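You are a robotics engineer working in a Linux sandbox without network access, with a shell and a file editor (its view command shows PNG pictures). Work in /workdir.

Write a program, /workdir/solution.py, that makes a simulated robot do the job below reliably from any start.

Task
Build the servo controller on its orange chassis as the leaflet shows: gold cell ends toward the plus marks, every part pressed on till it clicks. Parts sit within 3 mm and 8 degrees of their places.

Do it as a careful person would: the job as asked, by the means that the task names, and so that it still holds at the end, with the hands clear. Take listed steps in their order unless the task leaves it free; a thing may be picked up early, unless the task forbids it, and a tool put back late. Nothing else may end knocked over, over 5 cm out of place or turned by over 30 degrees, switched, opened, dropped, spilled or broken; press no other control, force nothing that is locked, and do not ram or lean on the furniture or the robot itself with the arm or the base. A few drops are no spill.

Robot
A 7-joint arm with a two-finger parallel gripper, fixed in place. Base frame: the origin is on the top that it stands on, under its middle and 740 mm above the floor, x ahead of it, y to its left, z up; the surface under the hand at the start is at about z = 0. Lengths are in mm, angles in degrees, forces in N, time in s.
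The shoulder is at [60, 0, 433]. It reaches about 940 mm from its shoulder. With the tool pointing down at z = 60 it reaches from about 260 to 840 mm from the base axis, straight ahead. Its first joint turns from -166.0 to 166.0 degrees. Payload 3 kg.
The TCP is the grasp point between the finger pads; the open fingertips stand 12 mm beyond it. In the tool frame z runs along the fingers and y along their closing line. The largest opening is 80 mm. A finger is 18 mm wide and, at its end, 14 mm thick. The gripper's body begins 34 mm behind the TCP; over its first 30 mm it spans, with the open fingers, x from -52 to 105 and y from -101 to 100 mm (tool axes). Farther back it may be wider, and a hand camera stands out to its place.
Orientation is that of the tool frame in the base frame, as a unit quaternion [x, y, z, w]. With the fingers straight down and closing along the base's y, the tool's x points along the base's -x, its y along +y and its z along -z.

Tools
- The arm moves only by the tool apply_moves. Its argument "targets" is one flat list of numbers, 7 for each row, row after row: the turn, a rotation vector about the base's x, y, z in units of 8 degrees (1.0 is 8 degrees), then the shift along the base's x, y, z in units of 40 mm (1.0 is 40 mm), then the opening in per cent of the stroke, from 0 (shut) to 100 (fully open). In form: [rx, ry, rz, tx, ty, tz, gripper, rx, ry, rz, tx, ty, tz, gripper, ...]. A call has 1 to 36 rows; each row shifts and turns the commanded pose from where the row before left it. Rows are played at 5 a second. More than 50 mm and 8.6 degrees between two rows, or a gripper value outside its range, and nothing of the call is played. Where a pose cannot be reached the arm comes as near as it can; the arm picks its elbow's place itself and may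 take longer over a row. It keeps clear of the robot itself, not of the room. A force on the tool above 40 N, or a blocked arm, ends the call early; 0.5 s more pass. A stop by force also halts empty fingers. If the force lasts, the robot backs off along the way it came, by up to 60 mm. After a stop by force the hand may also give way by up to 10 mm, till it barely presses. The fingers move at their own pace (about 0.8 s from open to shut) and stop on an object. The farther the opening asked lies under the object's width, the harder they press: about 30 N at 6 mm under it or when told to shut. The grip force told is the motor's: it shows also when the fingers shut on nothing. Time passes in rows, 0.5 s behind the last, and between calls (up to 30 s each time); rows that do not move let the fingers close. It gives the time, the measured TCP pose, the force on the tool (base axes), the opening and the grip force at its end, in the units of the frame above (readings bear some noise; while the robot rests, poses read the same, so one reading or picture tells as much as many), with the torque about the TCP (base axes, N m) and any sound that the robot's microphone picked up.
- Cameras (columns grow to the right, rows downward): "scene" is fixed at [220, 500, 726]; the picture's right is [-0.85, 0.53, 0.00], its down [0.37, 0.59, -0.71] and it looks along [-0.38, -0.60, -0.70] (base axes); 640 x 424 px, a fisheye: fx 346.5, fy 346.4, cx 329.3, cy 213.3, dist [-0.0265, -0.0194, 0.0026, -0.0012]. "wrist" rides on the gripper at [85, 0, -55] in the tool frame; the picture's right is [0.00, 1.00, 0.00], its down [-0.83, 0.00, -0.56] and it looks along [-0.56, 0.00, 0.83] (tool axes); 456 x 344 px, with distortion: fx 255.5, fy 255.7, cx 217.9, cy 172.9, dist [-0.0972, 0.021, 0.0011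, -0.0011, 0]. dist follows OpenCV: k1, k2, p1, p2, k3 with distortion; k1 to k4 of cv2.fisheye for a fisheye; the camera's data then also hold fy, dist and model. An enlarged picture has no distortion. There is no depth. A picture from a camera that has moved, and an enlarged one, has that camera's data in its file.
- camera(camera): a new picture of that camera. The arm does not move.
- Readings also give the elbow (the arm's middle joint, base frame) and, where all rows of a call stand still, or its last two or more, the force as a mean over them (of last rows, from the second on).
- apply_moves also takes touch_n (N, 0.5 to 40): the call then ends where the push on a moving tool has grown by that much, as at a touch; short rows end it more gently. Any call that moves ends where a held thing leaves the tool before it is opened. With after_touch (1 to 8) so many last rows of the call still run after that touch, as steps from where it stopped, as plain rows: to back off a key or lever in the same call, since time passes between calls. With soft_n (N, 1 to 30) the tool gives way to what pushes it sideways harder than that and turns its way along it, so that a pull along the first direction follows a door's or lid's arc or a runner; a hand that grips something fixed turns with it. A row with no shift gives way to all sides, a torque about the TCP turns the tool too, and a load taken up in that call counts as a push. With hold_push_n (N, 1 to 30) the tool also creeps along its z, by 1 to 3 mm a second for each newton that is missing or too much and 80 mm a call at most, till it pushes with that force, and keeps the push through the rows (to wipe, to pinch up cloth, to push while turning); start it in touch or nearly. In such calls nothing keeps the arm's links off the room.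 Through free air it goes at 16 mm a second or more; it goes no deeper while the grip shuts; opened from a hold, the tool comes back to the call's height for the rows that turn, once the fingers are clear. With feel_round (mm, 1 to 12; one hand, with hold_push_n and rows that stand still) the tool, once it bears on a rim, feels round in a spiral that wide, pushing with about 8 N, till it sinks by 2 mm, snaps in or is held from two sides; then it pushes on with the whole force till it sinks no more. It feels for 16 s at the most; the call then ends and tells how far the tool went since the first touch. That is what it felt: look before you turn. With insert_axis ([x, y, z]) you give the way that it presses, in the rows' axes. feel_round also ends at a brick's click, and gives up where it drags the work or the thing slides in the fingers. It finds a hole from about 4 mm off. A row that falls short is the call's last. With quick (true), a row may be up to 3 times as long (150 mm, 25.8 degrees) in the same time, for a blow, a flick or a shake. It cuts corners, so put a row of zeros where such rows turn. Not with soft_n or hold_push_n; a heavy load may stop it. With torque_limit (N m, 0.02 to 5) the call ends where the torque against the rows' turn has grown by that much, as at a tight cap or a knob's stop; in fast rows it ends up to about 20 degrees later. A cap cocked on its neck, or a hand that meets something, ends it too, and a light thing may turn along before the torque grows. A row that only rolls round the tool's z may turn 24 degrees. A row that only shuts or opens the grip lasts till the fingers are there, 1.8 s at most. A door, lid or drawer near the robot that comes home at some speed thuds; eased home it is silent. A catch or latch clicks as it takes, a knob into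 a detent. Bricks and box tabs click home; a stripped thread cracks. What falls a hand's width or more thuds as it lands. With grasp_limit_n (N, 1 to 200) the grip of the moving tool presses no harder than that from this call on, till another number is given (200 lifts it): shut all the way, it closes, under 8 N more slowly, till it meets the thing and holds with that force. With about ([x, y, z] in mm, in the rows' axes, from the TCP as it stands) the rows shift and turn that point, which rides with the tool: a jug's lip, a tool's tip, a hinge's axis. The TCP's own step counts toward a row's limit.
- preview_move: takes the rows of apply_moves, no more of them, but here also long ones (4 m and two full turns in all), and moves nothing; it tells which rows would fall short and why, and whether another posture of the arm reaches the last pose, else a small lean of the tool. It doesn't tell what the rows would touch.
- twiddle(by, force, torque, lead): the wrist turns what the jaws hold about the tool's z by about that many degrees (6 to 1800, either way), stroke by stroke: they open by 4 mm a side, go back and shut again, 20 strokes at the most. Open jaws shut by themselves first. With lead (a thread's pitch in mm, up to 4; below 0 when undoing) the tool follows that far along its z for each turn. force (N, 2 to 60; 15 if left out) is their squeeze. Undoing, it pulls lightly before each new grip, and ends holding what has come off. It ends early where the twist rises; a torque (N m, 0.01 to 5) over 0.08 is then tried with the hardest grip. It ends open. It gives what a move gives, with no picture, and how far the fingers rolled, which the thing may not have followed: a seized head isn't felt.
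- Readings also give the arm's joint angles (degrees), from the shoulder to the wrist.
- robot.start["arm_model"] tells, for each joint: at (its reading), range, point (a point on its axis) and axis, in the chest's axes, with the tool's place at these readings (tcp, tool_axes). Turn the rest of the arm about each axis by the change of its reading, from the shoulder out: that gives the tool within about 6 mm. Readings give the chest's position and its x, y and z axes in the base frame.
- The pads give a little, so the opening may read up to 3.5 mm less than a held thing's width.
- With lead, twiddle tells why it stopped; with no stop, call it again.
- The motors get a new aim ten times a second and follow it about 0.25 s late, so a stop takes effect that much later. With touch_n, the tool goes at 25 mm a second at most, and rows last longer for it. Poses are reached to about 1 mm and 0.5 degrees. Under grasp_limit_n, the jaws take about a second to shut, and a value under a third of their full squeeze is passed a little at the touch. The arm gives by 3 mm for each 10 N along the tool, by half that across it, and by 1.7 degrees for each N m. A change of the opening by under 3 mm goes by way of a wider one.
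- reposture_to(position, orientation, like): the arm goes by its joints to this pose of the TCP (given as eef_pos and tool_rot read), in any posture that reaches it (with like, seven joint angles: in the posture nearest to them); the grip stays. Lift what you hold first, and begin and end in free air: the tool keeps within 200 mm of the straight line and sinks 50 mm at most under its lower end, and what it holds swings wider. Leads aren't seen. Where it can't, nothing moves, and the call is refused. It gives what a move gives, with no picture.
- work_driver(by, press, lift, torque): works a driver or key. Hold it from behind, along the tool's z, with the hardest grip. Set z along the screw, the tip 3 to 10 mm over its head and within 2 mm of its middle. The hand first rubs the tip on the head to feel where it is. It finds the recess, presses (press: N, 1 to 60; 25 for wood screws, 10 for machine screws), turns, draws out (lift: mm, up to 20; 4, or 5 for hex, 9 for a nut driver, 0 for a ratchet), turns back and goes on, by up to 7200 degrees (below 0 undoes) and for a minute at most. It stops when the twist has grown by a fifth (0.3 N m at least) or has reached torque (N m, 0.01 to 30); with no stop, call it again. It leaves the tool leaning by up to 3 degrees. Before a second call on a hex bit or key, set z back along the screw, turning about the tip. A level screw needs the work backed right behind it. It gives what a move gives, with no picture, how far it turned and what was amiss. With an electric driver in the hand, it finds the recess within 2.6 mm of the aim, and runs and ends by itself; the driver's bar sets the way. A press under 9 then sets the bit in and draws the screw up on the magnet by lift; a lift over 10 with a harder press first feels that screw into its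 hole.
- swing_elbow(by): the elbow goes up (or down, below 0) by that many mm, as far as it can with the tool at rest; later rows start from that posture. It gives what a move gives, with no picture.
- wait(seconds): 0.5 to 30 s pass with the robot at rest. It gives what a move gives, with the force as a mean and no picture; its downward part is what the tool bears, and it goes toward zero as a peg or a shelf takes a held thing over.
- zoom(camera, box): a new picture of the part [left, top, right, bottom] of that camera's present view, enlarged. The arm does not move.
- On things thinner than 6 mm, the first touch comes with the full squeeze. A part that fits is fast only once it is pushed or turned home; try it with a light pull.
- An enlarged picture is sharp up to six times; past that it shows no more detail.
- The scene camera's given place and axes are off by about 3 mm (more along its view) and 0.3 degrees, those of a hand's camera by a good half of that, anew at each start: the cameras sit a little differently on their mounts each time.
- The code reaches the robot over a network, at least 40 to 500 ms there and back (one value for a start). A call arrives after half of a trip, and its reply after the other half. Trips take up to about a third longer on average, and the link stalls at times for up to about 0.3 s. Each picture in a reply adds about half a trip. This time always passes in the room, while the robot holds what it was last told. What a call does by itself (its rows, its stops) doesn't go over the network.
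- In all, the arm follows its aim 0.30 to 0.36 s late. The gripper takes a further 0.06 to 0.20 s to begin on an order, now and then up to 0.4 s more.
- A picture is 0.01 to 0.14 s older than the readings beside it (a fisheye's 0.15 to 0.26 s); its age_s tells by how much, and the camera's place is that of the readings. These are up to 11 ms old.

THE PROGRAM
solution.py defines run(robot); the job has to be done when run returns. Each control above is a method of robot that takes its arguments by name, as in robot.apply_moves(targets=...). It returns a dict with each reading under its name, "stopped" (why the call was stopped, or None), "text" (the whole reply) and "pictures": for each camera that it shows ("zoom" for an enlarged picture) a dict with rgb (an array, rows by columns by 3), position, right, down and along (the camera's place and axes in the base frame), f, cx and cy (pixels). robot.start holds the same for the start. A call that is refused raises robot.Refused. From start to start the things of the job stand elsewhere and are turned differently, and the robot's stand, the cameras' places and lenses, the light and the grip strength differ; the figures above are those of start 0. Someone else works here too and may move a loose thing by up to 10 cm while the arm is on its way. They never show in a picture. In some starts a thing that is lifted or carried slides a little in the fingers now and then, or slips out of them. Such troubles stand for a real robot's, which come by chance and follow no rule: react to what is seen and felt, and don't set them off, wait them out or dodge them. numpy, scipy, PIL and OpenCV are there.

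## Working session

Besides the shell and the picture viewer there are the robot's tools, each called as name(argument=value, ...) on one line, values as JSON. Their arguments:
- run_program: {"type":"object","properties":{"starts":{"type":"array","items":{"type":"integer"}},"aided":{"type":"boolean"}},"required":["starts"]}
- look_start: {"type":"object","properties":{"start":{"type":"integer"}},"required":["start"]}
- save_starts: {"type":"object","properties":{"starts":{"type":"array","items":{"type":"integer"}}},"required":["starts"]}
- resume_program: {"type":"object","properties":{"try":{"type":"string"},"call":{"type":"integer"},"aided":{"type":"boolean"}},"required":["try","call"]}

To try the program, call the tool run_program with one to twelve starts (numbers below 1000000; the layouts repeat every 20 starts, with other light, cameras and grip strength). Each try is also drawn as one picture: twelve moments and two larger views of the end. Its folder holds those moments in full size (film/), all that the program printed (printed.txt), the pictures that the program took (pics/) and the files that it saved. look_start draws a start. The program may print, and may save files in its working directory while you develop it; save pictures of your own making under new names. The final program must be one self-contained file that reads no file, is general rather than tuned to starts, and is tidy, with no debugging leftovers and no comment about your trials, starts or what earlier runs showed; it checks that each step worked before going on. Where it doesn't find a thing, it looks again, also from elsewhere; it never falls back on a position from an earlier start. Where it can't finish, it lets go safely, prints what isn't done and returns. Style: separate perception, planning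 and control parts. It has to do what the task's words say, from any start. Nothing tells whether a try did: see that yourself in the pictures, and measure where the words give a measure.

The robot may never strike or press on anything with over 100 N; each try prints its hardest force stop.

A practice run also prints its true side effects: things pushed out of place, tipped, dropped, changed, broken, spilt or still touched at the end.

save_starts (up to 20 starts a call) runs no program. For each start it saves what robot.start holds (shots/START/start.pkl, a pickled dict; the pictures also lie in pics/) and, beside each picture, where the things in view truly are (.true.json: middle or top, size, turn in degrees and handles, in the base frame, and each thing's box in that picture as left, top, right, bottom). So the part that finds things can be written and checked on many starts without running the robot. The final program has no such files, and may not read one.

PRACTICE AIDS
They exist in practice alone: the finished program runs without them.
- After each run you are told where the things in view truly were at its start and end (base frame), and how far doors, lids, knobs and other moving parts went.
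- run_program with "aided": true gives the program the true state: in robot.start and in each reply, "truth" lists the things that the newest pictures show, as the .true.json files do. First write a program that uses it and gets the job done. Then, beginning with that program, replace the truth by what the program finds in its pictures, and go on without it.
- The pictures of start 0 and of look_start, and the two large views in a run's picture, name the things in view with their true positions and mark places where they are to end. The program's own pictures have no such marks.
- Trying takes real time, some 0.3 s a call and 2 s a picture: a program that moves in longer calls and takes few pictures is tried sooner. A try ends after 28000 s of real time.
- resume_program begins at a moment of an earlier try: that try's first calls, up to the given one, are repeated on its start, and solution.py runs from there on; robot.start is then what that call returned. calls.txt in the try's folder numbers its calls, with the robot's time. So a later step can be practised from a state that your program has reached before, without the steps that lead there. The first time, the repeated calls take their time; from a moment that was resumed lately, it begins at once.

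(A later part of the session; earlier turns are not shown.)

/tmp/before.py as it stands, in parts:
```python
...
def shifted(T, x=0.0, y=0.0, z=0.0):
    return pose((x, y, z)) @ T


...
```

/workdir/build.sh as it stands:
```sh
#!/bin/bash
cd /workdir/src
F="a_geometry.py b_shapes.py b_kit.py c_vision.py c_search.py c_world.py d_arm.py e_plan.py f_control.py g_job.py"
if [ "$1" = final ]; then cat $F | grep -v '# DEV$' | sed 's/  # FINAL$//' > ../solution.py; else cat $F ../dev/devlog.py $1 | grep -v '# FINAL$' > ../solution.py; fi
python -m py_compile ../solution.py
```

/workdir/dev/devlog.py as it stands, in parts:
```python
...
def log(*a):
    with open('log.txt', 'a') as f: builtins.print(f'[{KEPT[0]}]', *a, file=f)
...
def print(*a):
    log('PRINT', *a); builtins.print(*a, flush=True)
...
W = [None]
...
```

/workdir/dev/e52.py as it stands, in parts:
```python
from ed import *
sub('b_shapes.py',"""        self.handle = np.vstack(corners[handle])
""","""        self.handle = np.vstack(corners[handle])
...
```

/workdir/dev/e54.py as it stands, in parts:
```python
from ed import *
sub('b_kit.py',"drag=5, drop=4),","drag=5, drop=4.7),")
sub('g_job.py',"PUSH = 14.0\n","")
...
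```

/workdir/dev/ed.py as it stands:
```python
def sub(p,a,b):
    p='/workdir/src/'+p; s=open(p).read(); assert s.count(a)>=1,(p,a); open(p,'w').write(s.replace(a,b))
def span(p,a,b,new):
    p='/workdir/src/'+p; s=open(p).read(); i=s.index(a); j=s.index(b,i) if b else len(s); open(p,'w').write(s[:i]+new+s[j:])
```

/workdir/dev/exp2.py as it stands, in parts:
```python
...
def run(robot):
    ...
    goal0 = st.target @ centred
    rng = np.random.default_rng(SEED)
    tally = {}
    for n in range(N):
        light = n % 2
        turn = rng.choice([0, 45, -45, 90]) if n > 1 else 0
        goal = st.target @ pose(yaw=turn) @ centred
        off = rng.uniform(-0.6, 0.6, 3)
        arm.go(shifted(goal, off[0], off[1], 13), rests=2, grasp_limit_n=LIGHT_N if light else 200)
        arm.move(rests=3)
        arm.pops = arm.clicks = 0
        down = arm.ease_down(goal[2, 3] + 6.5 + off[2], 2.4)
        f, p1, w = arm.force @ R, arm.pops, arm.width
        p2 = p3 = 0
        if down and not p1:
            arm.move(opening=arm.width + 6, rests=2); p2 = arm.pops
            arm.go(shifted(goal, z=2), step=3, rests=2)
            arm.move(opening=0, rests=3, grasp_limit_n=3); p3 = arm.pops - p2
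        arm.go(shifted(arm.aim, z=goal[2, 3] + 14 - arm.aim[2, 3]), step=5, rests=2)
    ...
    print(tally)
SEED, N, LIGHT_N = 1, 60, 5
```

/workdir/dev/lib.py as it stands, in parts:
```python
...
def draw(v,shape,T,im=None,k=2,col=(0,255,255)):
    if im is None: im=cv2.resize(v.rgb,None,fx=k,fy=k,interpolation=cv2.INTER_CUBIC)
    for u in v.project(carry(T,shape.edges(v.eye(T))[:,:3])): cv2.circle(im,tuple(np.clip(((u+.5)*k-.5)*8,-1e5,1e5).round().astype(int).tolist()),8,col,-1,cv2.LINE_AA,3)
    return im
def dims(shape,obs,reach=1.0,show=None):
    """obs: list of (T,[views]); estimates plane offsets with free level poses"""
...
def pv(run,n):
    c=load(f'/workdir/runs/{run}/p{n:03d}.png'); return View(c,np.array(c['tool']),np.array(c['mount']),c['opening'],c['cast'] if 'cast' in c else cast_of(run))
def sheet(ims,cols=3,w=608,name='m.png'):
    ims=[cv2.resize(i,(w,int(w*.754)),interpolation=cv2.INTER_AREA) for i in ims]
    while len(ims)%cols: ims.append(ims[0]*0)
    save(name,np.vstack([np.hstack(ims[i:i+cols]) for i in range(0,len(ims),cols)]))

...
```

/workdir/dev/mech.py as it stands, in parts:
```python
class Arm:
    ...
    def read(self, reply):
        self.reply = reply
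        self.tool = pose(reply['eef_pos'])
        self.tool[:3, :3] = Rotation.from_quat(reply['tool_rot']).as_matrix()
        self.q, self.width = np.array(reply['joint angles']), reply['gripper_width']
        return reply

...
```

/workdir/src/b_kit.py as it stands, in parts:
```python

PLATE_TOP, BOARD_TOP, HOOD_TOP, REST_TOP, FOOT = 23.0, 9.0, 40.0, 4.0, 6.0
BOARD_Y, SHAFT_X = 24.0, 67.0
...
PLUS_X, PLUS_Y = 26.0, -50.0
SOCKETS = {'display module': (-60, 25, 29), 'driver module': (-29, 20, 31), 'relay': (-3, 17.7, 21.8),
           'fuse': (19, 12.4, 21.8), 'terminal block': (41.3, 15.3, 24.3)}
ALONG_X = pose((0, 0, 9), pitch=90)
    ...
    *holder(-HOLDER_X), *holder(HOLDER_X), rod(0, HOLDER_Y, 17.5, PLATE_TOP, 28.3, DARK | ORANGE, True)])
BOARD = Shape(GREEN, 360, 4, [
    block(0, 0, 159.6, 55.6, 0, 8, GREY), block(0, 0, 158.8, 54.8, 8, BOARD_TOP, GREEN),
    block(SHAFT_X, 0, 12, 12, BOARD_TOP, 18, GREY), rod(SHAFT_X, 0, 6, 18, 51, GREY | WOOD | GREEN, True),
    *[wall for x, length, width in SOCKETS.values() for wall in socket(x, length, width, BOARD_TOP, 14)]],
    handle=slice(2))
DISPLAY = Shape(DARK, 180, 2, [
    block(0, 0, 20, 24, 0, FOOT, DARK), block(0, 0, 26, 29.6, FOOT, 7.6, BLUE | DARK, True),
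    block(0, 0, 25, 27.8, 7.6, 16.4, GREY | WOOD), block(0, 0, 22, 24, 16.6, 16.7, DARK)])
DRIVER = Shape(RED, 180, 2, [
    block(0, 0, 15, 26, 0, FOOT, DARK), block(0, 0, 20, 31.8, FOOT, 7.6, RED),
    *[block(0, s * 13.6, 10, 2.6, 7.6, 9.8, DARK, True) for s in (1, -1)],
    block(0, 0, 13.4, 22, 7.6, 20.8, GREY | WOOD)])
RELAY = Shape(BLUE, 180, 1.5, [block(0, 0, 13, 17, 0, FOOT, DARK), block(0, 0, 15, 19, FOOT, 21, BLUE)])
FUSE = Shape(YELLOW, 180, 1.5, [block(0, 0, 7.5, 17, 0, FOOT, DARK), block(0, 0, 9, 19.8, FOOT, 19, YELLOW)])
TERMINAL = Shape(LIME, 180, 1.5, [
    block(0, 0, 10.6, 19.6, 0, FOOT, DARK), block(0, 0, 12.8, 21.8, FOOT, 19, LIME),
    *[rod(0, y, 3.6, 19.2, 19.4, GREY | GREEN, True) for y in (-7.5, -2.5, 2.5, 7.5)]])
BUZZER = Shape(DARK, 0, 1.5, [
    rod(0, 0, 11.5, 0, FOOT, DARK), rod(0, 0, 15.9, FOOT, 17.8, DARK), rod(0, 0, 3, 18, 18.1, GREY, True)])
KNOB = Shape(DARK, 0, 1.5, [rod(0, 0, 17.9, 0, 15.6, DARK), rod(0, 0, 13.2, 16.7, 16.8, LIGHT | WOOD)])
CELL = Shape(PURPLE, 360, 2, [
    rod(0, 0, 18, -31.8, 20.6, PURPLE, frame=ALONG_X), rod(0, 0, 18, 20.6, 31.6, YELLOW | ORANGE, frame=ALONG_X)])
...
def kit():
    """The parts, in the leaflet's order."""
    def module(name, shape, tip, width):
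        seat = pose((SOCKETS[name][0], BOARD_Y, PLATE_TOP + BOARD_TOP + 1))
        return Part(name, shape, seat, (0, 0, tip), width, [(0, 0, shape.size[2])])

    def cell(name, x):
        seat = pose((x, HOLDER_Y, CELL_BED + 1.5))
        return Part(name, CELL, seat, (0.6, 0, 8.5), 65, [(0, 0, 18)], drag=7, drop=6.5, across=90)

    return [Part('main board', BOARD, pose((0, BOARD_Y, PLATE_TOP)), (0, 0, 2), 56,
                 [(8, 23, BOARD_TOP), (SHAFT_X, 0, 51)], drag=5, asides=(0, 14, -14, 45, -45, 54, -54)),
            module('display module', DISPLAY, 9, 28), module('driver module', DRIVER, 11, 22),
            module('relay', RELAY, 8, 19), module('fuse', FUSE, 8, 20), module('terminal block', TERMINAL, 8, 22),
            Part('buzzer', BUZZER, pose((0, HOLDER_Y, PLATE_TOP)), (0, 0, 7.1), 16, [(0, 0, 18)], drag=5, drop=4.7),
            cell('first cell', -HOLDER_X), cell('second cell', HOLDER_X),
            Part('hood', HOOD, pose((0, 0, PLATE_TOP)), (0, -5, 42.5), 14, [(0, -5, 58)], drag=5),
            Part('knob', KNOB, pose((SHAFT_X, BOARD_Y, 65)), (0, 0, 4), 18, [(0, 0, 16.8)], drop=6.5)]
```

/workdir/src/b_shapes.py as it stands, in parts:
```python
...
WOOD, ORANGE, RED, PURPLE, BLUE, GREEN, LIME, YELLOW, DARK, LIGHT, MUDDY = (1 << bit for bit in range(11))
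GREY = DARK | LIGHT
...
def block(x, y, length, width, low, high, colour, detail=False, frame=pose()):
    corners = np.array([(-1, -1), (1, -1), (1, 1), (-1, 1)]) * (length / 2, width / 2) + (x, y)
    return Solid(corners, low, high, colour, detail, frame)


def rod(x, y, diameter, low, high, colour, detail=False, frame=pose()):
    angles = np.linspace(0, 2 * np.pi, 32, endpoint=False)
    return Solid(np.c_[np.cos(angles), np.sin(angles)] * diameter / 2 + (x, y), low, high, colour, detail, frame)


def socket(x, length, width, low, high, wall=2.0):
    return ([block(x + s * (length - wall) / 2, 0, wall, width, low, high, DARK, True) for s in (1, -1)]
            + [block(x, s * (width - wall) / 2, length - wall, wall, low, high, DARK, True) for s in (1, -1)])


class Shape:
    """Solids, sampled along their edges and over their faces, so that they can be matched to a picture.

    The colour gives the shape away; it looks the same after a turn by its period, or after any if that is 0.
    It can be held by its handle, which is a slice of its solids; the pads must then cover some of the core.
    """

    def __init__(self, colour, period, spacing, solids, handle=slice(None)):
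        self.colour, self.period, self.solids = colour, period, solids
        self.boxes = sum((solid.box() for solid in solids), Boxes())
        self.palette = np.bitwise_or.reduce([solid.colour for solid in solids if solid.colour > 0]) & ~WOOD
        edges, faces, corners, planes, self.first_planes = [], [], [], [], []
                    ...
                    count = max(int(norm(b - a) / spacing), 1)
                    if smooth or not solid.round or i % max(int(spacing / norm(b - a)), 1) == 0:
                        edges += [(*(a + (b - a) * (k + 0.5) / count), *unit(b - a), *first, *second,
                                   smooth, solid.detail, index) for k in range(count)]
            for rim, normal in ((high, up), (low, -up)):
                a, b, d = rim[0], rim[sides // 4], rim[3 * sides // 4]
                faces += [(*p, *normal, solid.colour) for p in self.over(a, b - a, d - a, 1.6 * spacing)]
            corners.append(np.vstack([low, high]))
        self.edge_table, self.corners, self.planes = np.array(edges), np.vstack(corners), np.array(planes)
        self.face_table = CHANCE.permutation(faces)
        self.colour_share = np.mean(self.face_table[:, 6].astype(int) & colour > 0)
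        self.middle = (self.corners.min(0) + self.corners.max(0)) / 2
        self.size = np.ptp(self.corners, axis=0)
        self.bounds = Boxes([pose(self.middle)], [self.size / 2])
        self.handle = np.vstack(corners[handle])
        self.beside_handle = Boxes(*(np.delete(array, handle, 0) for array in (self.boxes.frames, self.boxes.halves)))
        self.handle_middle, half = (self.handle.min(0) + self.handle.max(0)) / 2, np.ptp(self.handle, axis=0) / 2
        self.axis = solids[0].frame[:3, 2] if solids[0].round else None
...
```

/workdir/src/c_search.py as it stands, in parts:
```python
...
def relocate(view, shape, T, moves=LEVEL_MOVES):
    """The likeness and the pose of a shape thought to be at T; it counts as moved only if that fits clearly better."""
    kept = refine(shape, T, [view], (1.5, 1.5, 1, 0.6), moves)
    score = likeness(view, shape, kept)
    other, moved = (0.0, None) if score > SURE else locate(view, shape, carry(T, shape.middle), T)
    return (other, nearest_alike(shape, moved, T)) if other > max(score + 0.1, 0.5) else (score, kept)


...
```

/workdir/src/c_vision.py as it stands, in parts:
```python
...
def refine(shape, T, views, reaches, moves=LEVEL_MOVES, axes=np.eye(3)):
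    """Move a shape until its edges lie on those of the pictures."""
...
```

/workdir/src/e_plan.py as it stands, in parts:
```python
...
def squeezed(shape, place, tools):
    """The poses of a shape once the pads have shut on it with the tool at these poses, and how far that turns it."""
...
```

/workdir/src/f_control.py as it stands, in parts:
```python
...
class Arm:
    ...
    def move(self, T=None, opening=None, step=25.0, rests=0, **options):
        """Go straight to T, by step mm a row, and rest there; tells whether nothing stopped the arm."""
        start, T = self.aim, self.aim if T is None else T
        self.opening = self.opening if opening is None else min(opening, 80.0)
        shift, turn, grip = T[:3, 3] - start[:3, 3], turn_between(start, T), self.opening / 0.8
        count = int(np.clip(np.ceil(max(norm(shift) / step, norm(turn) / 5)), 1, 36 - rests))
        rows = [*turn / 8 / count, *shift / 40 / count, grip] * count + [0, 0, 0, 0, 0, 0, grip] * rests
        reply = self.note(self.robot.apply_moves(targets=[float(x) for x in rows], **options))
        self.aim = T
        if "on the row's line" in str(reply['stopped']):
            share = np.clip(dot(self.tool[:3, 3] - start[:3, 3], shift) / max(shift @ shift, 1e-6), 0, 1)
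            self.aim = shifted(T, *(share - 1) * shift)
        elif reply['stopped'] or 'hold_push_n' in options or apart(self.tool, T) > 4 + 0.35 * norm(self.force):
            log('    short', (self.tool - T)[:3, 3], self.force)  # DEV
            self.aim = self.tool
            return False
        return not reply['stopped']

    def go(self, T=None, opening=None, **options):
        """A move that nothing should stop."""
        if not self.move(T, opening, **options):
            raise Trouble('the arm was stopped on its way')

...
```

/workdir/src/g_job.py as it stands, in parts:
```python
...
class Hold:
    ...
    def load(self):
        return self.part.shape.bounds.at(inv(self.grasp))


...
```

```bash
cd /workdir; cp -r src src_bak8; cd dev; export OMP_NUM_THREADS=1; export PYTHONPATH=.:$PYTHONPATH; cat > t56.py <<'EOF'
from lib import *
import pickle
out = pickle.load(open('shut.pkl', 'rb')); K = {p.name: p for p in kit()}
for name, obs in out.items():
    shape, E, S, Z, E2 = K[name].shape, [], [], [], []
    for run, n, est, true in obs:
        v = pv(run, n)
        views = [pv(run, n - 4), pv(run, n - 2)]
        pre = refine(shape, est, views, (2, 1.5, 1, 0.6), (0, 1, 2, 5)); Z.append(pre[2, 3] - est[2, 3])
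        pre = refine(shape, shifted(pre, z=est[2, 3] - pre[2, 3]), views, (1.5, 1, 0.6))
        E2.append((true - pre)[:3, 3] @ v.tool[:3, :3])
        s, T = relocate(v, shape, squeezed(shape, pre, v.tool)[0], (0, 1))
        T = squeezed(shape, T, v.tool)[0]
        E.append((true - T)[:3, 3] @ v.tool[:3, :3]); S.append(s)
    E, E2 = np.array(E), np.array(E2)
    print(f'{name:16} x {E[:, 0].mean():.2f} sd {E[:, 0].std():.2f} max {abs(E[:, 0]).max():.1f} | pre x {np.median(E2[:, 0]):.2f} sd {E2[:, 0].std():.2f} z {np.median(Z):.2f} | score {np.mean(S):.3f} min {np.min(S):.2f}')
EOF
python t56.py
python - <<'EOF'
from ed import *
sub('b_shapes.py', "        self.edge_table, self.corners, self.planes = np.array(edges), np.vstack(corners), np.array(planes)\n", "        self.edge_table, self.planes = np.array(edges), np.array(planes)\n        self.corners = np.vstack([*corners, np.zeros(3)])\n")
sub('b_shapes.py', '''    The colour gives the shape away; it looks''', '''    Its origin is on its underside. The colour gives it away; it looks''')
span('b_kit.py', 'BOARD = Shape', 'CELL = Shape', '''BOARD = Shape(GREEN, 360, 4, [
    block(0, 0, 159.6, 55.6, SOLE, 8.3, GREY), block(0, 0, 158.8, 54.8, 8.3, BOARD_TOP, GREEN),
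    block(SHAFT_X, 0, 12, 12, BOARD_TOP, 18.4, GREY), rod(SHAFT_X, 0, 6, 18.4, 51, GREY | WOOD | GREEN, True),
    *[wall for x, length, width in SOCKETS.values() for wall in socket(x, length, width, BOARD_TOP, 14.4)]],
    handle=slice(2))
DISPLAY = Shape(DARK, 180, 2, [
    block(0, 0, 20, 23.7, SOLE, FOOT, DARK), block(0, 0, 25.6, 29.6, FOOT, 8, BLUE | DARK, True),
    block(0, 0, 25, 27.8, 8, 16.6, GREY | WOOD), block(0, 0, 22.3, 24.3, 17.2, 17.3, DARK)])
DRIVER = Shape(RED, 180, 2, [
    block(0, 0, 15, 25.8, SOLE, FOOT, DARK), block(0, 0, 19.7, 32, FOOT, 7.6, RED),
    *[block(0, s * 13.6, 10, 2.6, 7.6, 9.8, DARK, True) for s in (1, -1)],
    block(0, 0, 12.6, 22, 7.6, 20.8, GREY | WOOD)])
RELAY = Shape(BLUE, 180, 1.5, [block(0, 0, 13, 17, SOLE, FOOT, DARK), block(0, 0, 15, 19, FOOT, 21.7, BLUE)])
FUSE = Shape(YELLOW, 180, 1.5, [block(0, 0, 7.2, 17, SOLE, FOOT, DARK), block(0, 0, 9, 19.6, FOOT, 19.5, YELLOW)])
TERMINAL = Shape(LIME, 180, 1.5, [
    block(0, 0, 10.6, 19.6, SOLE, FOOT, DARK), block(0, 0, 12.4, 21.8, FOOT, 19.5, LIME),
    *[rod(0, y, 3.2, 19.6, 19.8, GREY | GREEN, True) for y in (-7.5, -2.5, 2.5, 7.5)]])
BUZZER = Shape(DARK, 0, 1.5, [
    rod(0, 0, 11.3, SOLE, FOOT, DARK), rod(0, 0, 15.9, FOOT, 18.4, DARK), rod(0, 0, 2.8, 18.7, 18.8, GREY, True)])
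KNOB = Shape(DARK, 0, 1.5, [rod(0, 0, 17.6, 0, 15.9, DARK), rod(0, 0, 13.3, 17, 17.1, LIGHT | WOOD)])
''')
sub('b_kit.py', "PLATE_TOP, BOARD_TOP, HOOD_TOP, REST_TOP, FOOT = 23.0, 9.0, 40.0, 4.0, 6.0", "PLATE_TOP, BOARD_TOP, HOOD_TOP, REST_TOP, SOLE, FOOT = 23.0, 9.2, 40.0, 4.0, 0.8, 6.3")
EOF
cat ed.py; sed -n '/^KNOB/,/^HOOD/p' ../src/b_kit.py; python t56.py
```

```text
main board       x 0.52 sd 0.42 max 1.3 | pre x 0.69 sd 0.44 z 0.34 | score 0.681 min 0.60
display module   x 0.59 sd 0.51 max 1.6 | pre x 0.22 sd 0.42 z 0.35 | score 0.725 min 0.37
driver module    x 0.39 sd 0.40 max 1.1 | pre x 0.21 sd 0.40 z -0.25 | score 0.716 min 0.62
relay            x 0.99 sd 0.68 max 2.3 | pre x 0.47 sd 0.45 z 1.15 | score 0.818 min 0.24
fuse             x 0.87 sd 0.56 max 2.0 | pre x 0.44 sd 0.49 z -0.17 | score 0.797 min 0.43
terminal block   x 1.11 sd 0.59 max 2.5 | pre x 0.44 sd 0.42 z 0.55 | score 0.766 min 0.55
buzzer           x 0.97 sd 0.38 max 1.7 | pre x 0.53 sd 0.32 z -0.24 | score 0.796 min 0.59
knob             x 0.57 sd 0.47 max 1.4 | pre x 0.06 sd 0.41 z 0.37 | score 0.889 min 0.56
def sub(p,a,b):
    p='/workdir/src/'+p; s=open(p).read(); assert s.count(a)>=1,(p,a); open(p,'w').write(s.replace(a,b))
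def span(p,a,b,new):
    p='/workdir/src/'+p; s=open(p).read(); i=s.index(a); j=s.index(b,i) if b else len(s); open(p,'w').write(s[:i]+new+s[j:])
KNOB = Shape(DARK, 0, 1.5, [rod(0, 0, 17.6, 0, 15.9, DARK), rod(0, 0, 13.3, 17, 17.1, LIGHT | WOOD)])
CELL = Shape(PURPLE, 360, 2, [
    rod(0, 0, 18, -31.8, 20.6, PURPLE, frame=ALONG_X), rod(0, 0, 18, 20.6, 31.6, YELLOW | ORANGE, frame=ALONG_X)])
HOOD = Shape(ORANGE, 360, 5, [
main board       x 0.46 sd 0.42 max 1.5 | pre x 0.56 sd 0.43 z 0.12 | score 0.713 min 0.59
display module   x 0.00 sd 0.51 max 1.6 | pre x -0.05 sd 0.48 z -0.24 | score 0.771 min 0.37
driver module    x 0.18 sd 0.38 max 0.7 | pre x 0.04 sd 0.42 z -0.17 | score 0.755 min 0.70
relay            x 0.20 sd 0.49 max 1.2 | pre x 0.16 sd 0.44 z 0.11 | score 0.901 min 0.25
fuse             x 0.34 sd 0.47 max 1.3 | pre x 0.11 sd 0.46 z -0.25 | score 0.808 min 0.44
terminal block   x 0.40 sd 0.52 max 1.6 | pre x 0.06 sd 0.65 z 0.41 | score 0.814 min 0.58
buzzer           x 0.01 sd 0.34 max 0.9 | pre x 0.12 sd 0.23 z -0.89 | score 0.807 min 0.57
knob             x 0.14 sd 0.45 max 0.9 | pre x -0.13 sd 0.41 z 0.12 | score 0.912 min 0.62
```

```bash
cd /workdir/dev; export OMP_NUM_THREADS=1; export PYTHONPATH=.:$PYTHONPATH; cat > t57.py <<'EOF'
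from lib import *
import pickle
out = pickle.load(open('shut.pkl', 'rb')); K = {p.name: p for p in kit()}
for name in sys.argv[1:]:
    print(name)
    dims(K[name].shape, [(true, [pv(run, n), pv(run, n - 2)]) for run, n, est, true in out[name]], 1.0, show=list(range(12)))
run, n, est, true = out['main board'][3]
ims = []
for name in ('main board', 'terminal block', 'fuse'):
    for k in (3, 8):
        run, n, est, true = out[name][k]; v = pv(run, n); ims.append(draw(v, K[name].shape, true))
sheet(ims, 2, 760)
EOF
python t57.py "main board" "terminal block" fuse
```

```text
main board
   0 x--79.8>-79.94 x+79.8>79.90 y--27.8>-27.58 y+27.8>27.53 z-0.8>1.33 z+8.3>8.61
   1 x--79.4>-79.31 x+79.4>79.32 y--27.4>-27.33 y+27.4>27.25 z-8.3>8.42 z+9.2>9.23
   2 x-61.0>60.62 x+73.0>72.82 y--6.0>-6.10 y+6.0>6.13 z-9.2>9.04 z+18.4>18.44
   3 z-18.4>19.21 z+51.0>50.88 r3.0>3.04 cx67.0>66.98 cy0.0>-0.01
   4 x--49.5>-48.87 x+-47.5>-48.56 y--14.5>-14.20 y+14.5>14.01 z-9.2>9.24 z+14.4>14.79
   5 x--72.5>-72.10 x+-70.5>-71.30 y--14.5>-14.33 y+14.5>14.22 z-9.2>9.39 z+14.4>15.05
   6 x--71.5>-72.06 x+-48.5>-48.65 y-12.5>12.17 y+14.5>14.14 z+14.4>15.00
   7 x--71.5>-71.93 x+-48.5>-48.29 y--14.5>-14.16 y+-12.5>-12.47 z+14.4>15.11
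   8 x--21.0>-20.06 x+-19.0>-19.80 y--15.5>-15.27 y+15.5>15.03 z-9.2>9.10 z+14.4>14.82
   9 x--39.0>-38.18 x+-37.0>-37.81 y--15.5>-15.53 y+15.5>15.30 z-9.2>9.19 z+14.4>14.72
   10 x--38.0>-38.02 x+-20.0>-20.22 y-13.5>13.21 y+15.5>15.24 z+14.4>14.73
   11 x--38.0>-38.25 x+-20.0>-19.89 y--15.5>-15.35 y+-13.5>-13.53 z+14.4>14.94
terminal block
   0 x--5.3>-5.19 x+5.3>5.21 y--9.8>-9.80 y+9.8>9.87 z-0.8>0.84
   1 x--6.2>-6.15 x+6.2>6.42 y--10.9>-10.94 y+10.9>10.80 z-6.3>6.21 z+19.5>19.65
   2 z+19.8>19.95 r1.6>1.58 cx-0.0>0.01 cy-7.5>-7.59
   3 z+19.8>19.94 r1.6>1.53 cx-0.0>-0.02 cy-2.5>-2.56
   4 z+19.8>19.91 r1.6>1.53 cx-0.0>0.04 cy2.5>2.49
   5 z+19.8>19.97 r1.6>1.56 cx-0.0>0.02 cy7.5>7.64
fuse
   0 x--3.6>-3.43 x+3.6>3.67 y--8.5>-8.37 y+8.5>8.36 z-0.8>0.69
   1 x--4.5>-4.40 x+4.5>4.41 y--9.8>-9.79 y+9.8>9.80 z-6.3>6.31 z+19.5>19.64
```

View /workdir/dev/m.png

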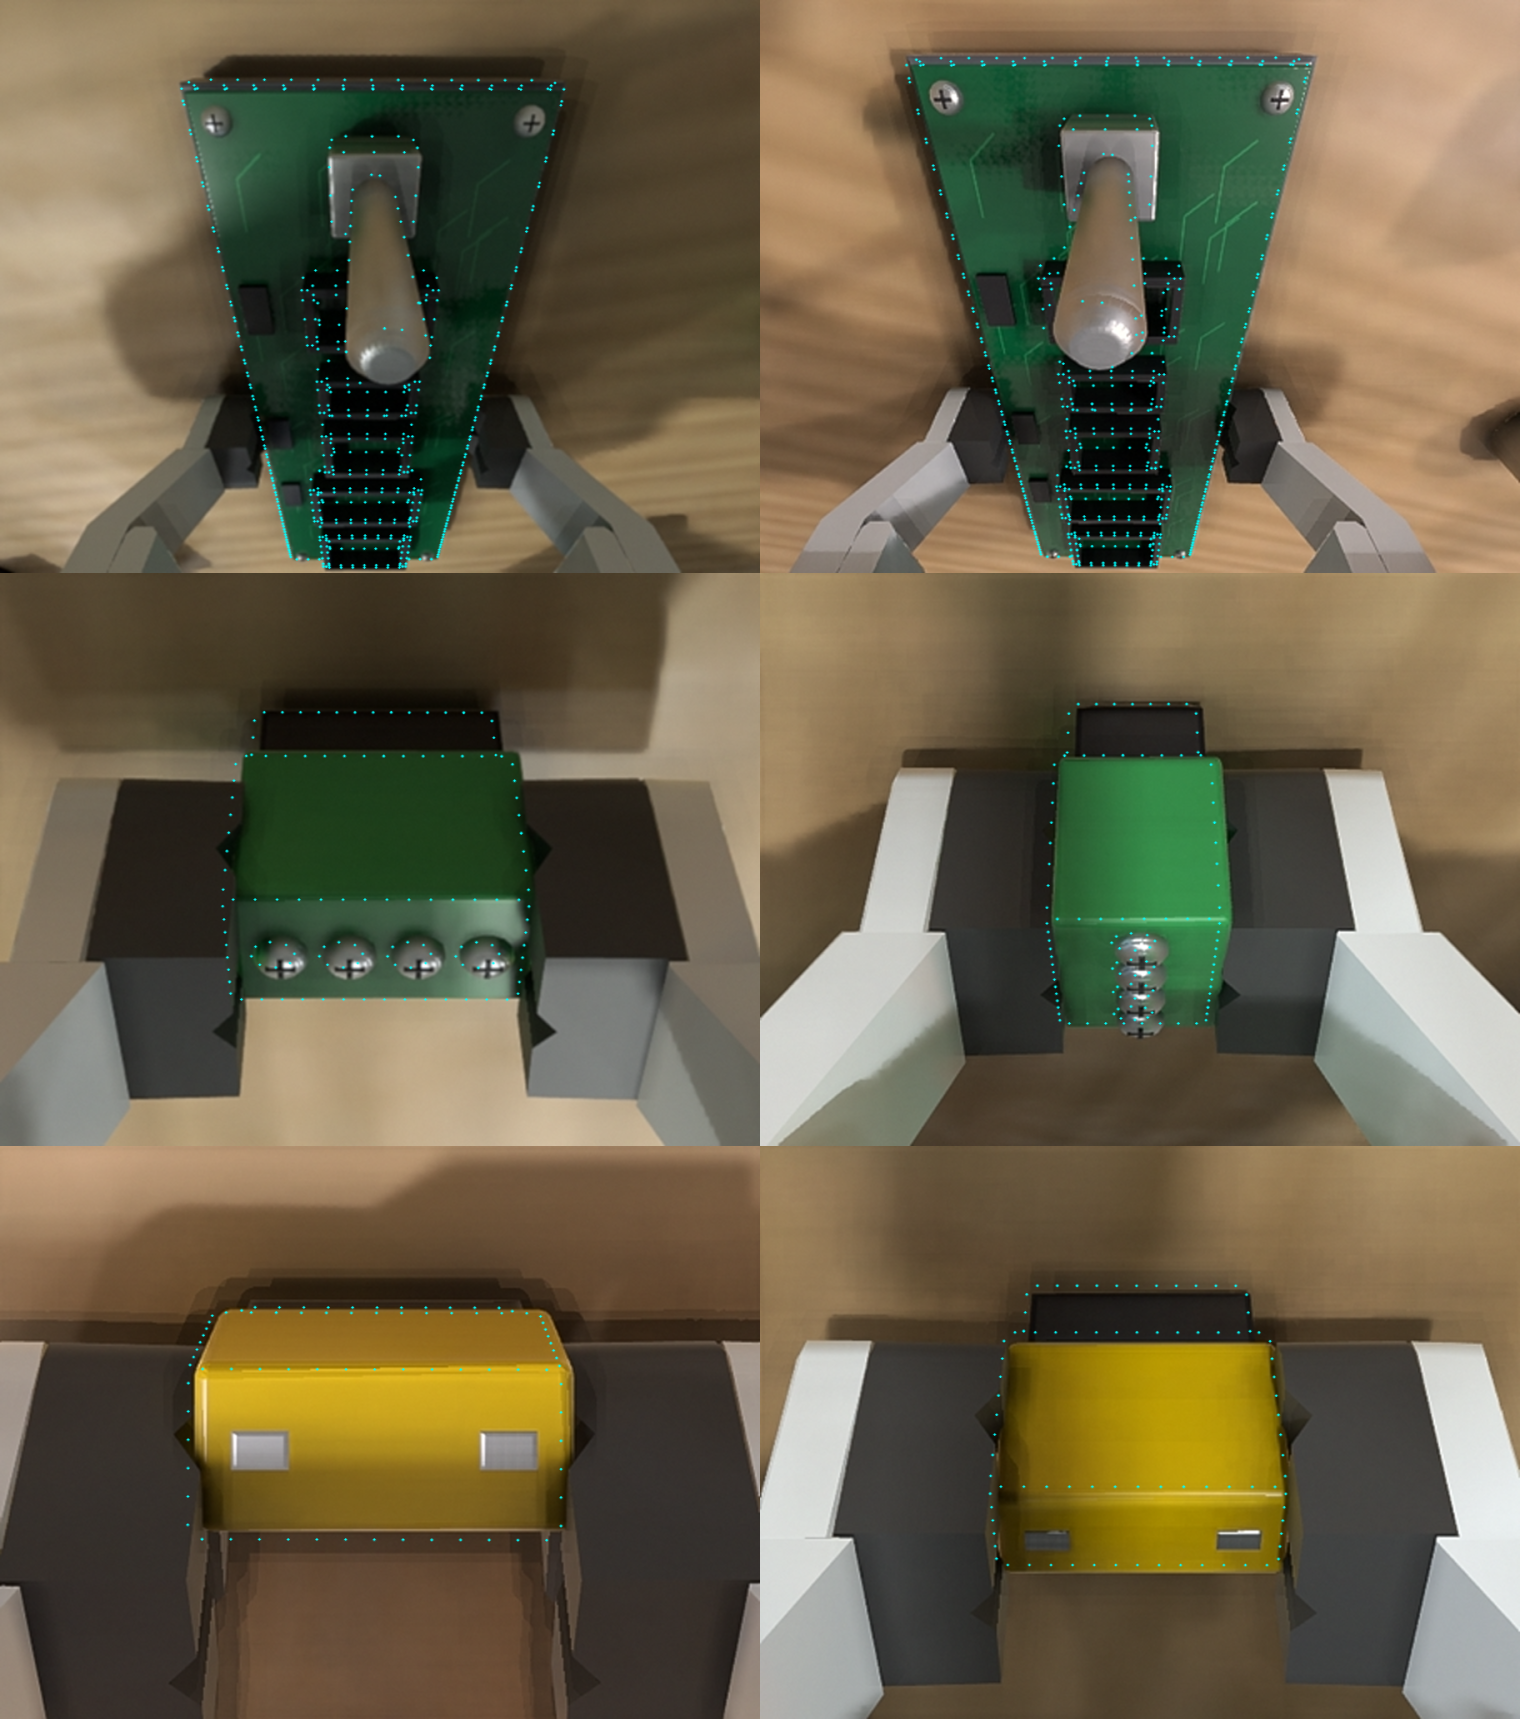

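```bash
cd /workdir/dev; export OMP_NUM_THREADS=1; export PYTHONPATH=.:$PYTHONPATH; python - <<'EOF'
from ed import *
sub('b_kit.py', "BOARD_TOP, 14.4)", "BOARD_TOP, 15)")
sub('b_kit.py', "block(0, 0, 159.6, 55.6, SOLE, 8.3, GREY), block(0, 0, 158.8, 54.8, 8.3, BOARD_TOP, GREEN)", "block(0, 0, 159.8, 55.4, SOLE, 8.5, GREY), block(0, 0, 158.7, 54.6, 8.5, BOARD_TOP, GREEN)")
sub('b_kit.py', """SOCKETS = {'display module': (-60, 25, 29), 'driver module': (-29, 20, 31), 'relay': (-3, 17.7, 21.8),
           'fuse': (19, 12.4, 21.8), 'terminal block': (41.3, 15.3, 24.3)}""", """SOCKETS = {'display module': (-60, 24, 28.4), 'driver module': (-29, 19, 30.4), 'relay': (-3, 17, 21.2),
           'fuse': (19, 11.6, 21.2), 'terminal block': (41.3, 14.6, 23.8)}""")
sub('b_shapes.py', "wall=2.0", "wall=1.2")
sub('b_kit.py', "FOOT, 19.5, YELLOW", "FOOT, 19.7, YELLOW")
sub('b_kit.py', "FOOT, 19.5, LIME", "FOOT, 19.7, LIME")
sub('b_kit.py', "rod(0, y, 3.2, 19.6, 19.8,", "rod(0, y, 3.2, 19.9, 20,")
EOF
cat >> t56.py <<'EOF'
    M = np.where(abs(E - E2) < 1.5, (E + E2) / 2, E)
    print(f'{"":16} mean-of-both x {M[:, 0].mean():.2f} sd {M[:, 0].std():.2f} max {abs(M[:, 0]).max():.1f}')
EOF
python t56.py; python t57.py "main board" | sed -n '6,14p'; sed -i 's/show=list(range(12))/show=list(range(12,24))/' t57.py; python t57.py "main board"; grep -n "FOOT\|BOARD_TOP\|\.corners" ../src/*.py | grep -v "^../src/b_"
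```

```text
main board       x 0.12 sd 0.32 max 0.9 | pre x 0.04 sd 0.33 z -0.09 | score 0.735 min 0.62
                 mean-of-both x 0.11 sd 0.31 max 0.7
display module   x 0.00 sd 0.51 max 1.6 | pre x -0.05 sd 0.48 z -0.24 | score 0.771 min 0.37
                 mean-of-both x -0.00 sd 0.49 max 1.6
driver module    x 0.18 sd 0.38 max 0.7 | pre x 0.04 sd 0.42 z -0.17 | score 0.755 min 0.70
                 mean-of-both x 0.11 sd 0.38 max 0.7
relay            x 0.20 sd 0.49 max 1.2 | pre x 0.16 sd 0.44 z 0.11 | score 0.901 min 0.25
                 mean-of-both x 0.15 sd 0.43 max 0.9
fuse             x 0.24 sd 0.50 max 1.4 | pre x 0.06 sd 0.46 z -0.31 | score 0.802 min 0.45
                 mean-of-both x 0.19 sd 0.49 max 1.4
terminal block   x 0.22 sd 0.57 max 1.5 | pre x -0.01 sd 0.42 z 0.18 | score 0.848 min 0.55
                 mean-of-both x 0.12 sd 0.47 max 1.1
buzzer           x 0.01 sd 0.34 max 0.9 | pre x 0.12 sd 0.23 z -0.89 | score 0.807 min 0.57
                 mean-of-both x 0.04 sd 0.26 max 0.6
knob             x 0.14 sd 0.45 max 0.9 | pre x -0.13 sd 0.41 z 0.12 | score 0.912 min 0.62
                 mean-of-both x 0.07 sd 0.42 max 0.8
   4 x--49.2>-48.80 x+-48.0>-48.56 y--14.2>-14.24 y+14.2>14.04 z-9.2>9.31 z+15.0>14.83
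   5 x--72.0>-72.00 x+-70.8>-71.30 y--14.2>-13.92 y+14.2>14.16 z-9.2>9.43 z+15.0>15.21
   6 x--71.4>-72.13 x+-48.6>-48.20 y-13.0>12.58 y+14.2>14.05 z+15.0>15.29
   7 x--71.4>-71.89 x+-48.6>-47.96 y--14.2>-14.05 y+-13.0>-12.80 z+15.0>15.27
   8 x--20.7>-20.01 x+-19.5>-19.77 y--15.2>-15.32 y+15.2>15.05 z-9.2>9.13 z+15.0>14.90
   9 x--38.5>-38.04 x+-37.3>-37.71 y--15.2>-15.37 y+15.2>15.27 z-9.2>9.29 z+15.0>14.85
   10 x--37.9>-38.40 x+-20.1>-19.77 y-14.0>13.38 y+15.2>15.08 z+15.0>15.11
   11 x--37.9>-38.54 x+-20.1>-19.37 y--15.2>-15.23 y+-14.0>-13.67 z+15.0>15.28
main board
   12 x-4.3>5.05 x+5.5>5.29 y--10.6>-10.85 y+10.6>10.62 z-9.2>9.39 z+15.0>14.89
   13 x--11.5>-11.21 x+-10.3>-10.50 y--10.6>-11.15 y+10.6>10.98 z-9.2>9.40 z+15.0>14.93
   14 x--10.9>-11.81 x+4.9>5.69 y-9.4>8.83 y+10.6>10.76 z+15.0>15.37
   15 x--10.9>-11.60 x+4.9>5.52 y--10.6>-11.00 y+-9.4>-9.18 z+15.0>15.16
   16 x-23.6>23.48 x+24.8>25.03 y--10.6>-10.73 y+10.6>10.59 z-9.2>9.69 z+15.0>15.24
   17 x-13.2>12.91 x+14.4>14.77 y--10.6>-10.85 y+10.6>10.52 z-9.2>9.15 z+15.0>15.34
   18 x-13.8>13.73 x+24.2>24.74 y-9.4>8.87 y+10.6>10.66 z+15.0>15.06
   19 x-13.8>13.62 x+24.2>24.74 y--10.6>-10.86 y+-9.4>-9.07 z+15.0>15.02
   20 x-47.4>47.36 x+48.6>48.35 y--11.9>-12.13 y+11.9>12.02 z-9.2>9.12 z+15.0>14.91
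   21 x-34.0>34.74 x+35.2>35.05 y--11.9>-12.06 y+11.9>12.00 z-9.2>9.36 z+15.0>14.91
   22 x-34.6>34.81 x+48.0>48.26 y-10.7>10.31 y+11.9>12.07 z+15.0>14.86
   23 x-34.6>34.65 x+48.0>48.41 y--11.9>-12.05 y+-10.7>-10.38 z+15.0>15.09
../src/c_search.py:58:    hull = cv2.convexHull(view.project(carry(T, shape.corners)).astype(np.float32))[:, 0]
../src/c_search.py:219:        sunk = -min(carry(T, shape.corners)[:, 2].min() + 1.5, shape.core.gap(T, views[0].screens)[0] + 3.5, 0)
../src/c_world.py:84:        return shifted(shape.lowered(T), z=floor) if abs(floor - carry(T, shape.corners)[:, 2].min()) < 4.5 else T
```

```bash
cd /workdir/dev; grep -B4 -A3 "short \[-0.8  4.2\|short \[ 0.  -4.2\|short \[1.8 2.3" ../runs/04[2-5]*/log.txt | cut -c9-190; python - <<'EOF'
from ed import *
sub('f_control.py', "log('    short', (self.tool - T)[:3, 3], self.force)  # DEV", "log('    short', W[0].calls, (self.tool - T)[:3, 3], self.force, shift, turn, self.posture, '' if reply['stopped'] else reply['text'][:600].replace(chr(10), ' | '))  # DEV")
sub('b_kit.py', "PLATE_TOP + BOARD_TOP + 1))", "PLATE_TOP + 10))")
sub('b_kit.py', "16, [(0, 0, 18)], drag=5, drop=4.7)", "16, [(0, 0, 18.8)], drag=5, drop=4.7)")
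sub('b_kit.py', "[(0, 0, 16.8)]", "[(0, 0, 17.1)]")
s = open('exp2.py').read()
s = s.replace("        arm.move(rests=3)\n", "        e1 = (arm.tool - arm.aim)[:3, 3]; arm.move(rests=3); log('DRIFT', e1, (arm.tool - arm.aim)[:3, 3])\n")
s = s.replace("arm.go(shifted(goal, off[0], off[1], 13)", "arm.move(shifted(goal, off[0], off[1], 13)").replace("1, 60, 5", "1, 36, 5")
open('exp2.py', 'w').write(s)
EOF
cd ..; ./build.sh ../dev/exp2.py
```

```text
045_start91/log.txt-[38] found cell rest 0.88 [187.6 -88.2] 45 T?
045_start91/log.txt-[38] == main board  cpu 8 call 67
045_start91/log.txt-[40]  hover 0.79 79 68 [ 24.  35. -32. 148.  46.  10.  72.] T[0.2 0.6 0.7] yaw 0.3 tilt 0
045_start91/log.txt-[42]   z [0.5 0.7 0.4] 0.75
045_start91/log.txt:[42]     short [-0.8  4.2 -0.5] [ 0.2  0.4 -0.3]
045_start91/log.txt:[42]     short [ 0.  -4.2  1.4] [0.  0.6 0.8]
045_start91/log.txt-[42] PRINT Trouble with the main board: the fingers met something.
045_start91/log.txt-[44]  hover 0.74 70 74 [ 29.  37. -34. 147.  48.  12.  73.] T[0.5 0.4 0.7] yaw 0.3 tilt 0
045_start91/log.txt-[46]   z [0.  0.1 0.2] 0.76

045_start91/log.txt-[114]     call 594 None stopped in row 10: the force on the tool changed by as much as was asked; the commanded pose now lie [ 0.7 -1.4 -0.8]
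045_start91/log.txt-[114]     call 603 snap None [2.  0.6 5.2]
045_start91/log.txt-[114]    force before/after 6.3 [2.  0.6 5.2] z 8.0
045_start91/log.txt-[114]   press second cell [0.9 1.1 1. ] [2.  0.6 5.2] 1
045_start91/log.txt:[114]     short [1.8 2.3 3.3] [ 0.6 -0.2  0.7]
045_start91/log.txt-[114] PRINT Trouble with the second cell: the arm was stopped on its way.
045_start91/log.txt-[116]  hover 0.83 83 36 [-10.  21.  17. 154. 133.  -8.   7.] T[-0.3  0.1  0.2] yaw 0.1 tilt 1
045_start91/log.txt-[118]   z [1.4 1.5 2.3] 0.87
```

resume_program(try="044_start84", call=163, aided=true)

```text
start 84: the program ran to its end; ended at 960 s after 476 calls; force stops 0; side effects: ctl knob is still touched; picture: runs/055_start84/film.png
truly, at the start (base frame, mm): main board middle [399.0, 218.0, 26.0], turned 83.0 degrees; display module middle [267.0, 389.0, 9.0], turned 118.0 degrees; driver module middle [279.0, 262.0, 11.0], turned 41.0 degrees; relay middle [407.0, 107.0, 11.0], turned 21.0 degrees; fuse middle [249.0, 217.0, 10.0], turned 117.0 degrees; terminal block middle [408.0, -14.0, 10.0], turned -34.0 degrees; buzzer middle [140.0, 270.0, 9.0], turned 61.0 degrees; lithium cell middle [195.0, -284.0, 9.0], turned 91.0 degrees; lithium cell middle [452.0, -180.0, 9.0], turned -122.0 degrees; controller hood middle [344.0, -194.0, 29.0], turned -92.0 degrees; servo controller leaflet middle [597.0, 45.0, 133.0], turned -90.0 degrees; cell rest middle [195.0, -130.0, 7.0], turned -90.0 degrees
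truly, at the end (base frame, mm): main board middle [294.0, 50.0, 49.0], turned -90.0 degrees; display module middle [267.0, 389.0, 9.0], turned 118.0 degrees; driver module middle [279.0, 262.0, 11.0], turned 41.0 degrees; relay middle [407.0, 107.0, 11.0], turned 21.0 degrees; fuse middle [249.0, 217.0, 10.0], turned 117.0 degrees; terminal block middle [408.0, -14.0, 10.0], turned -34.0 degrees; buzzer middle [140.0, 270.0, 9.0], turned 61.0 degrees; lithium cell middle [195.0, -284.0, 9.0], turned 91.0 degrees; lithium cell middle [452.0, -180.0, 9.0], turned -122.0 degrees; controller hood middle [344.0, -194.0, 29.0], turned -92.0 degrees; knob middle [294.0, -17.0, 87.0], turned 78.0 degrees; cell rest middle [195.0, -130.0, 7.0], turned -90.0 degrees; servo controller leaflet middle [597.0, 45.0, 133.0], turned -90.0 degrees
{0: [18, 0, 13, 0], 1: [18, 0, 13, 0]}
```

```bash
cd /workdir/runs; grep -E "DRIFT|short" 055_start84/log.txt | cut -c5-900; grep CYCLE 055_start84/log.txt | grep -v "pops 0 0 0 0" | cut -c1-150
```

```text
 DRIFT [-0.3  0.7  0.1] [-0.3  0.7  0.1]
 DRIFT [0.2 0.6 0.5] [0.2 0.6 0.5]
 DRIFT [ 0.   0.4 -0. ] [ 0.   0.5 -0.1]
 DRIFT [-0.6  0.1  0.3] [-0.6  0.1  0.3]
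 DRIFT [-0.1  0.5  0.1] [-0.1  0.5  0.1]
 DRIFT [ 0.  -0.1  0.5] [ 0.  -0.1  0.5]
 DRIFT [ 0.3  1.  -0.2] [ 0.3  1.  -0.2]
 DRIFT [-0.3 -0.1 -1.1] [-0.3  0.  -1. ]
 DRIFT [-1.   0.5 -1. ] [-1.   0.5 -1. ]
 DRIFT [-0.5  0.3 -1.3] [-0.5  0.4 -1.3]
 DRIFT [-0.5  0.4 -1.3] [-0.4  0.4 -1.3]
 DRIFT [-0.5  0.7 -1.9] [-0.4  0.6 -1.9]
 DRIFT [-1.4  0.4 -1. ] [-1.4  0.4 -0.9]
 DRIFT [-1.4  0.6 -0.7] [-1.4  0.7 -0.7]
 DRIFT [-1.5 -0.  -1.7] [-1.5 -0.  -1.7]
 DRIFT [-2.1  0.3 -0.9] [-2.   0.3 -0.9]
 DRIFT [-1.6 -0.1 -1.4] [-1.6 -0.1 -1.4]
 DRIFT [-2.5 -0.6 -1.7] [-2.5 -0.5 -1.7]
     short 430 [-2.6 -1.6 -2.8] [-0.1  0.  -0.1] [0. 0. 0.] [0. 0. 0.] [ -14.5   25.8   -2.2  153.4 -143.9   -1.3  -30.1] t: 611.1 | eef_pos: [292.3, -18.0, 91.9] | tool_rot: [0.981, -0.195, -0.002, 0.001] | wrist_force: [-0.2, 0.1, 0.4] | mean force: [-0.11, 0.02, -0.14] | ft_torque: [-0.03, 0.03, -0.01] | gripper_width: 16.6 | grasp_force: 43.9 | joint angles: [-14.5, 25.8, -2.2, 153.4, -143.9, -1.3, -30.1] | elbow: [263.3, -54.7, 681.7] | joints allow a turn about the tool's z of: [220.0, -200.0] | chest position: [-0.1, -0.2, 433.0] | chest axes: [[1.0, 0.0, 0.0], [0.0, 1.0, 0.0], [0.0, 0.0, 1.0]]
 DRIFT [-2.6 -1.5 -2.8] [0. 0. 0.]
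 DRIFT [0.8 1.5 2.1] [0.8 1.5 2.1]
 DRIFT [0.9 1.6 2.6] [0.9 1.6 2.6]
 DRIFT [0.4 1.5 2.6] [0.4 1.5 2.6]
 DRIFT [1.2 1.3 2.7] [1.1 1.3 2.7]
 DRIFT [1.4 1.5 1.8] [1.5 1.4 1.8]
 DRIFT [0.6 2.5 2.8] [0.6 2.5 2.8]
     short 501 [0.8 2.7 3.6] [-0.2 -0.   0.4] [ 0.   0.  -0.9] [0. 0. 0.] [ -17.6   24.8   -0.3  154.5 -139.3   -0.7  -36.3] t: 732.1 | eef_pos: [295.8, -14.6, 95.6] | tool_rot: [0.981, -0.193, 0.003, -0.003] | wrist_force: [0.1, 0.6, -0.1] | mean force: [-0.18, -0.01, 0.42] | ft_torque: [-0.03, -0.01, -0.01] | gripper_width: 16.7 | grasp_force: 44.2 | joint angles: [-17.6, 24.8, -0.3, 154.5, -139.3, -0.7, -36.3] | elbow: [258.0, -64.4, 685.2] | joints allow a turn about the tool's z of: [220.0, -200.0] | chest position: [-0.1, -0.2, 433.0] | chest axes: [[1.0, 0.0, 0.0], [0.0, 1.0, 0.0], [0.0, 0.0, 1.0]]
 DRIFT [ 0.5  1.  -1.3] [ 0.5  1.  -1.2]
 DRIFT [ 0.3  1.  -1.9] [ 0.3  0.9 -1.9]
 DRIFT [ 0.8  0.9 -1.4] [ 0.8  0.8 -1.4]
 DRIFT [ 0.6  0.1 -2.2] [ 0.5  0.1 -2.2]
 DRIFT [ 0.9 -0.2 -3.2] [ 0.9 -0.2 -3.2]
 DRIFT [ 1.  -0.1 -3.6] [ 0.9 -0.1 -3.6]
     short 576 [ 1.3  0.2 -4.2] [ 0.1  0.1 -0.1] [ 0.9 -0.2 -1. ] [ 0.  0. 90.] [ -15.5   26.    -2.3  153.7 -137.9   -0.9  -37.5] t: 859.9 | eef_pos: [296.5, -16.9, 90.5] | tool_rot: [0.981, -0.192, -0.003, 0.003] | wrist_force: [0.2, -0.3, 0.1] | mean force: [0.08, 0.08, -0.11] | ft_torque: [0.01, -0.03, 0.0] | gripper_width: 17.5 | grasp_force: 7.0 | joint angles: [-15.5, 26.0, -2.3, 153.7, -137.9, -0.9, -37.5] | elbow: [265.8, -60.2, 679.6] | joints allow a turn about the tool's z of: [230.0, -200.0] | chest position: [-0.1, -0.2, 433.0] | chest axes: [[1.0, 0.0, 0.0], [0.0, 1.0, 0.0], [0.0, 0.0, 1.0]]
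 DRIFT [0. 0. 0.] [0. 0. 0.]
 DRIFT [1.  0.1 0.1] [ 1.   0.2 -0. ]
 DRIFT [ 1.1 -0.3  0.1] [ 1.1 -0.3  0.1]
 DRIFT [ 0.4 -0.7  0.1] [ 0.4 -0.7  0.1]
 DRIFT [ 0.4 -0.5 -0.3] [ 0.4 -0.5 -0.3]
[89] CYCLE 16 full 45 [0.4 0.4 0.5] down True [-0.9  0.4  0.2] 16.7 pops 0 0 0 1 clicks 0 17.3
```

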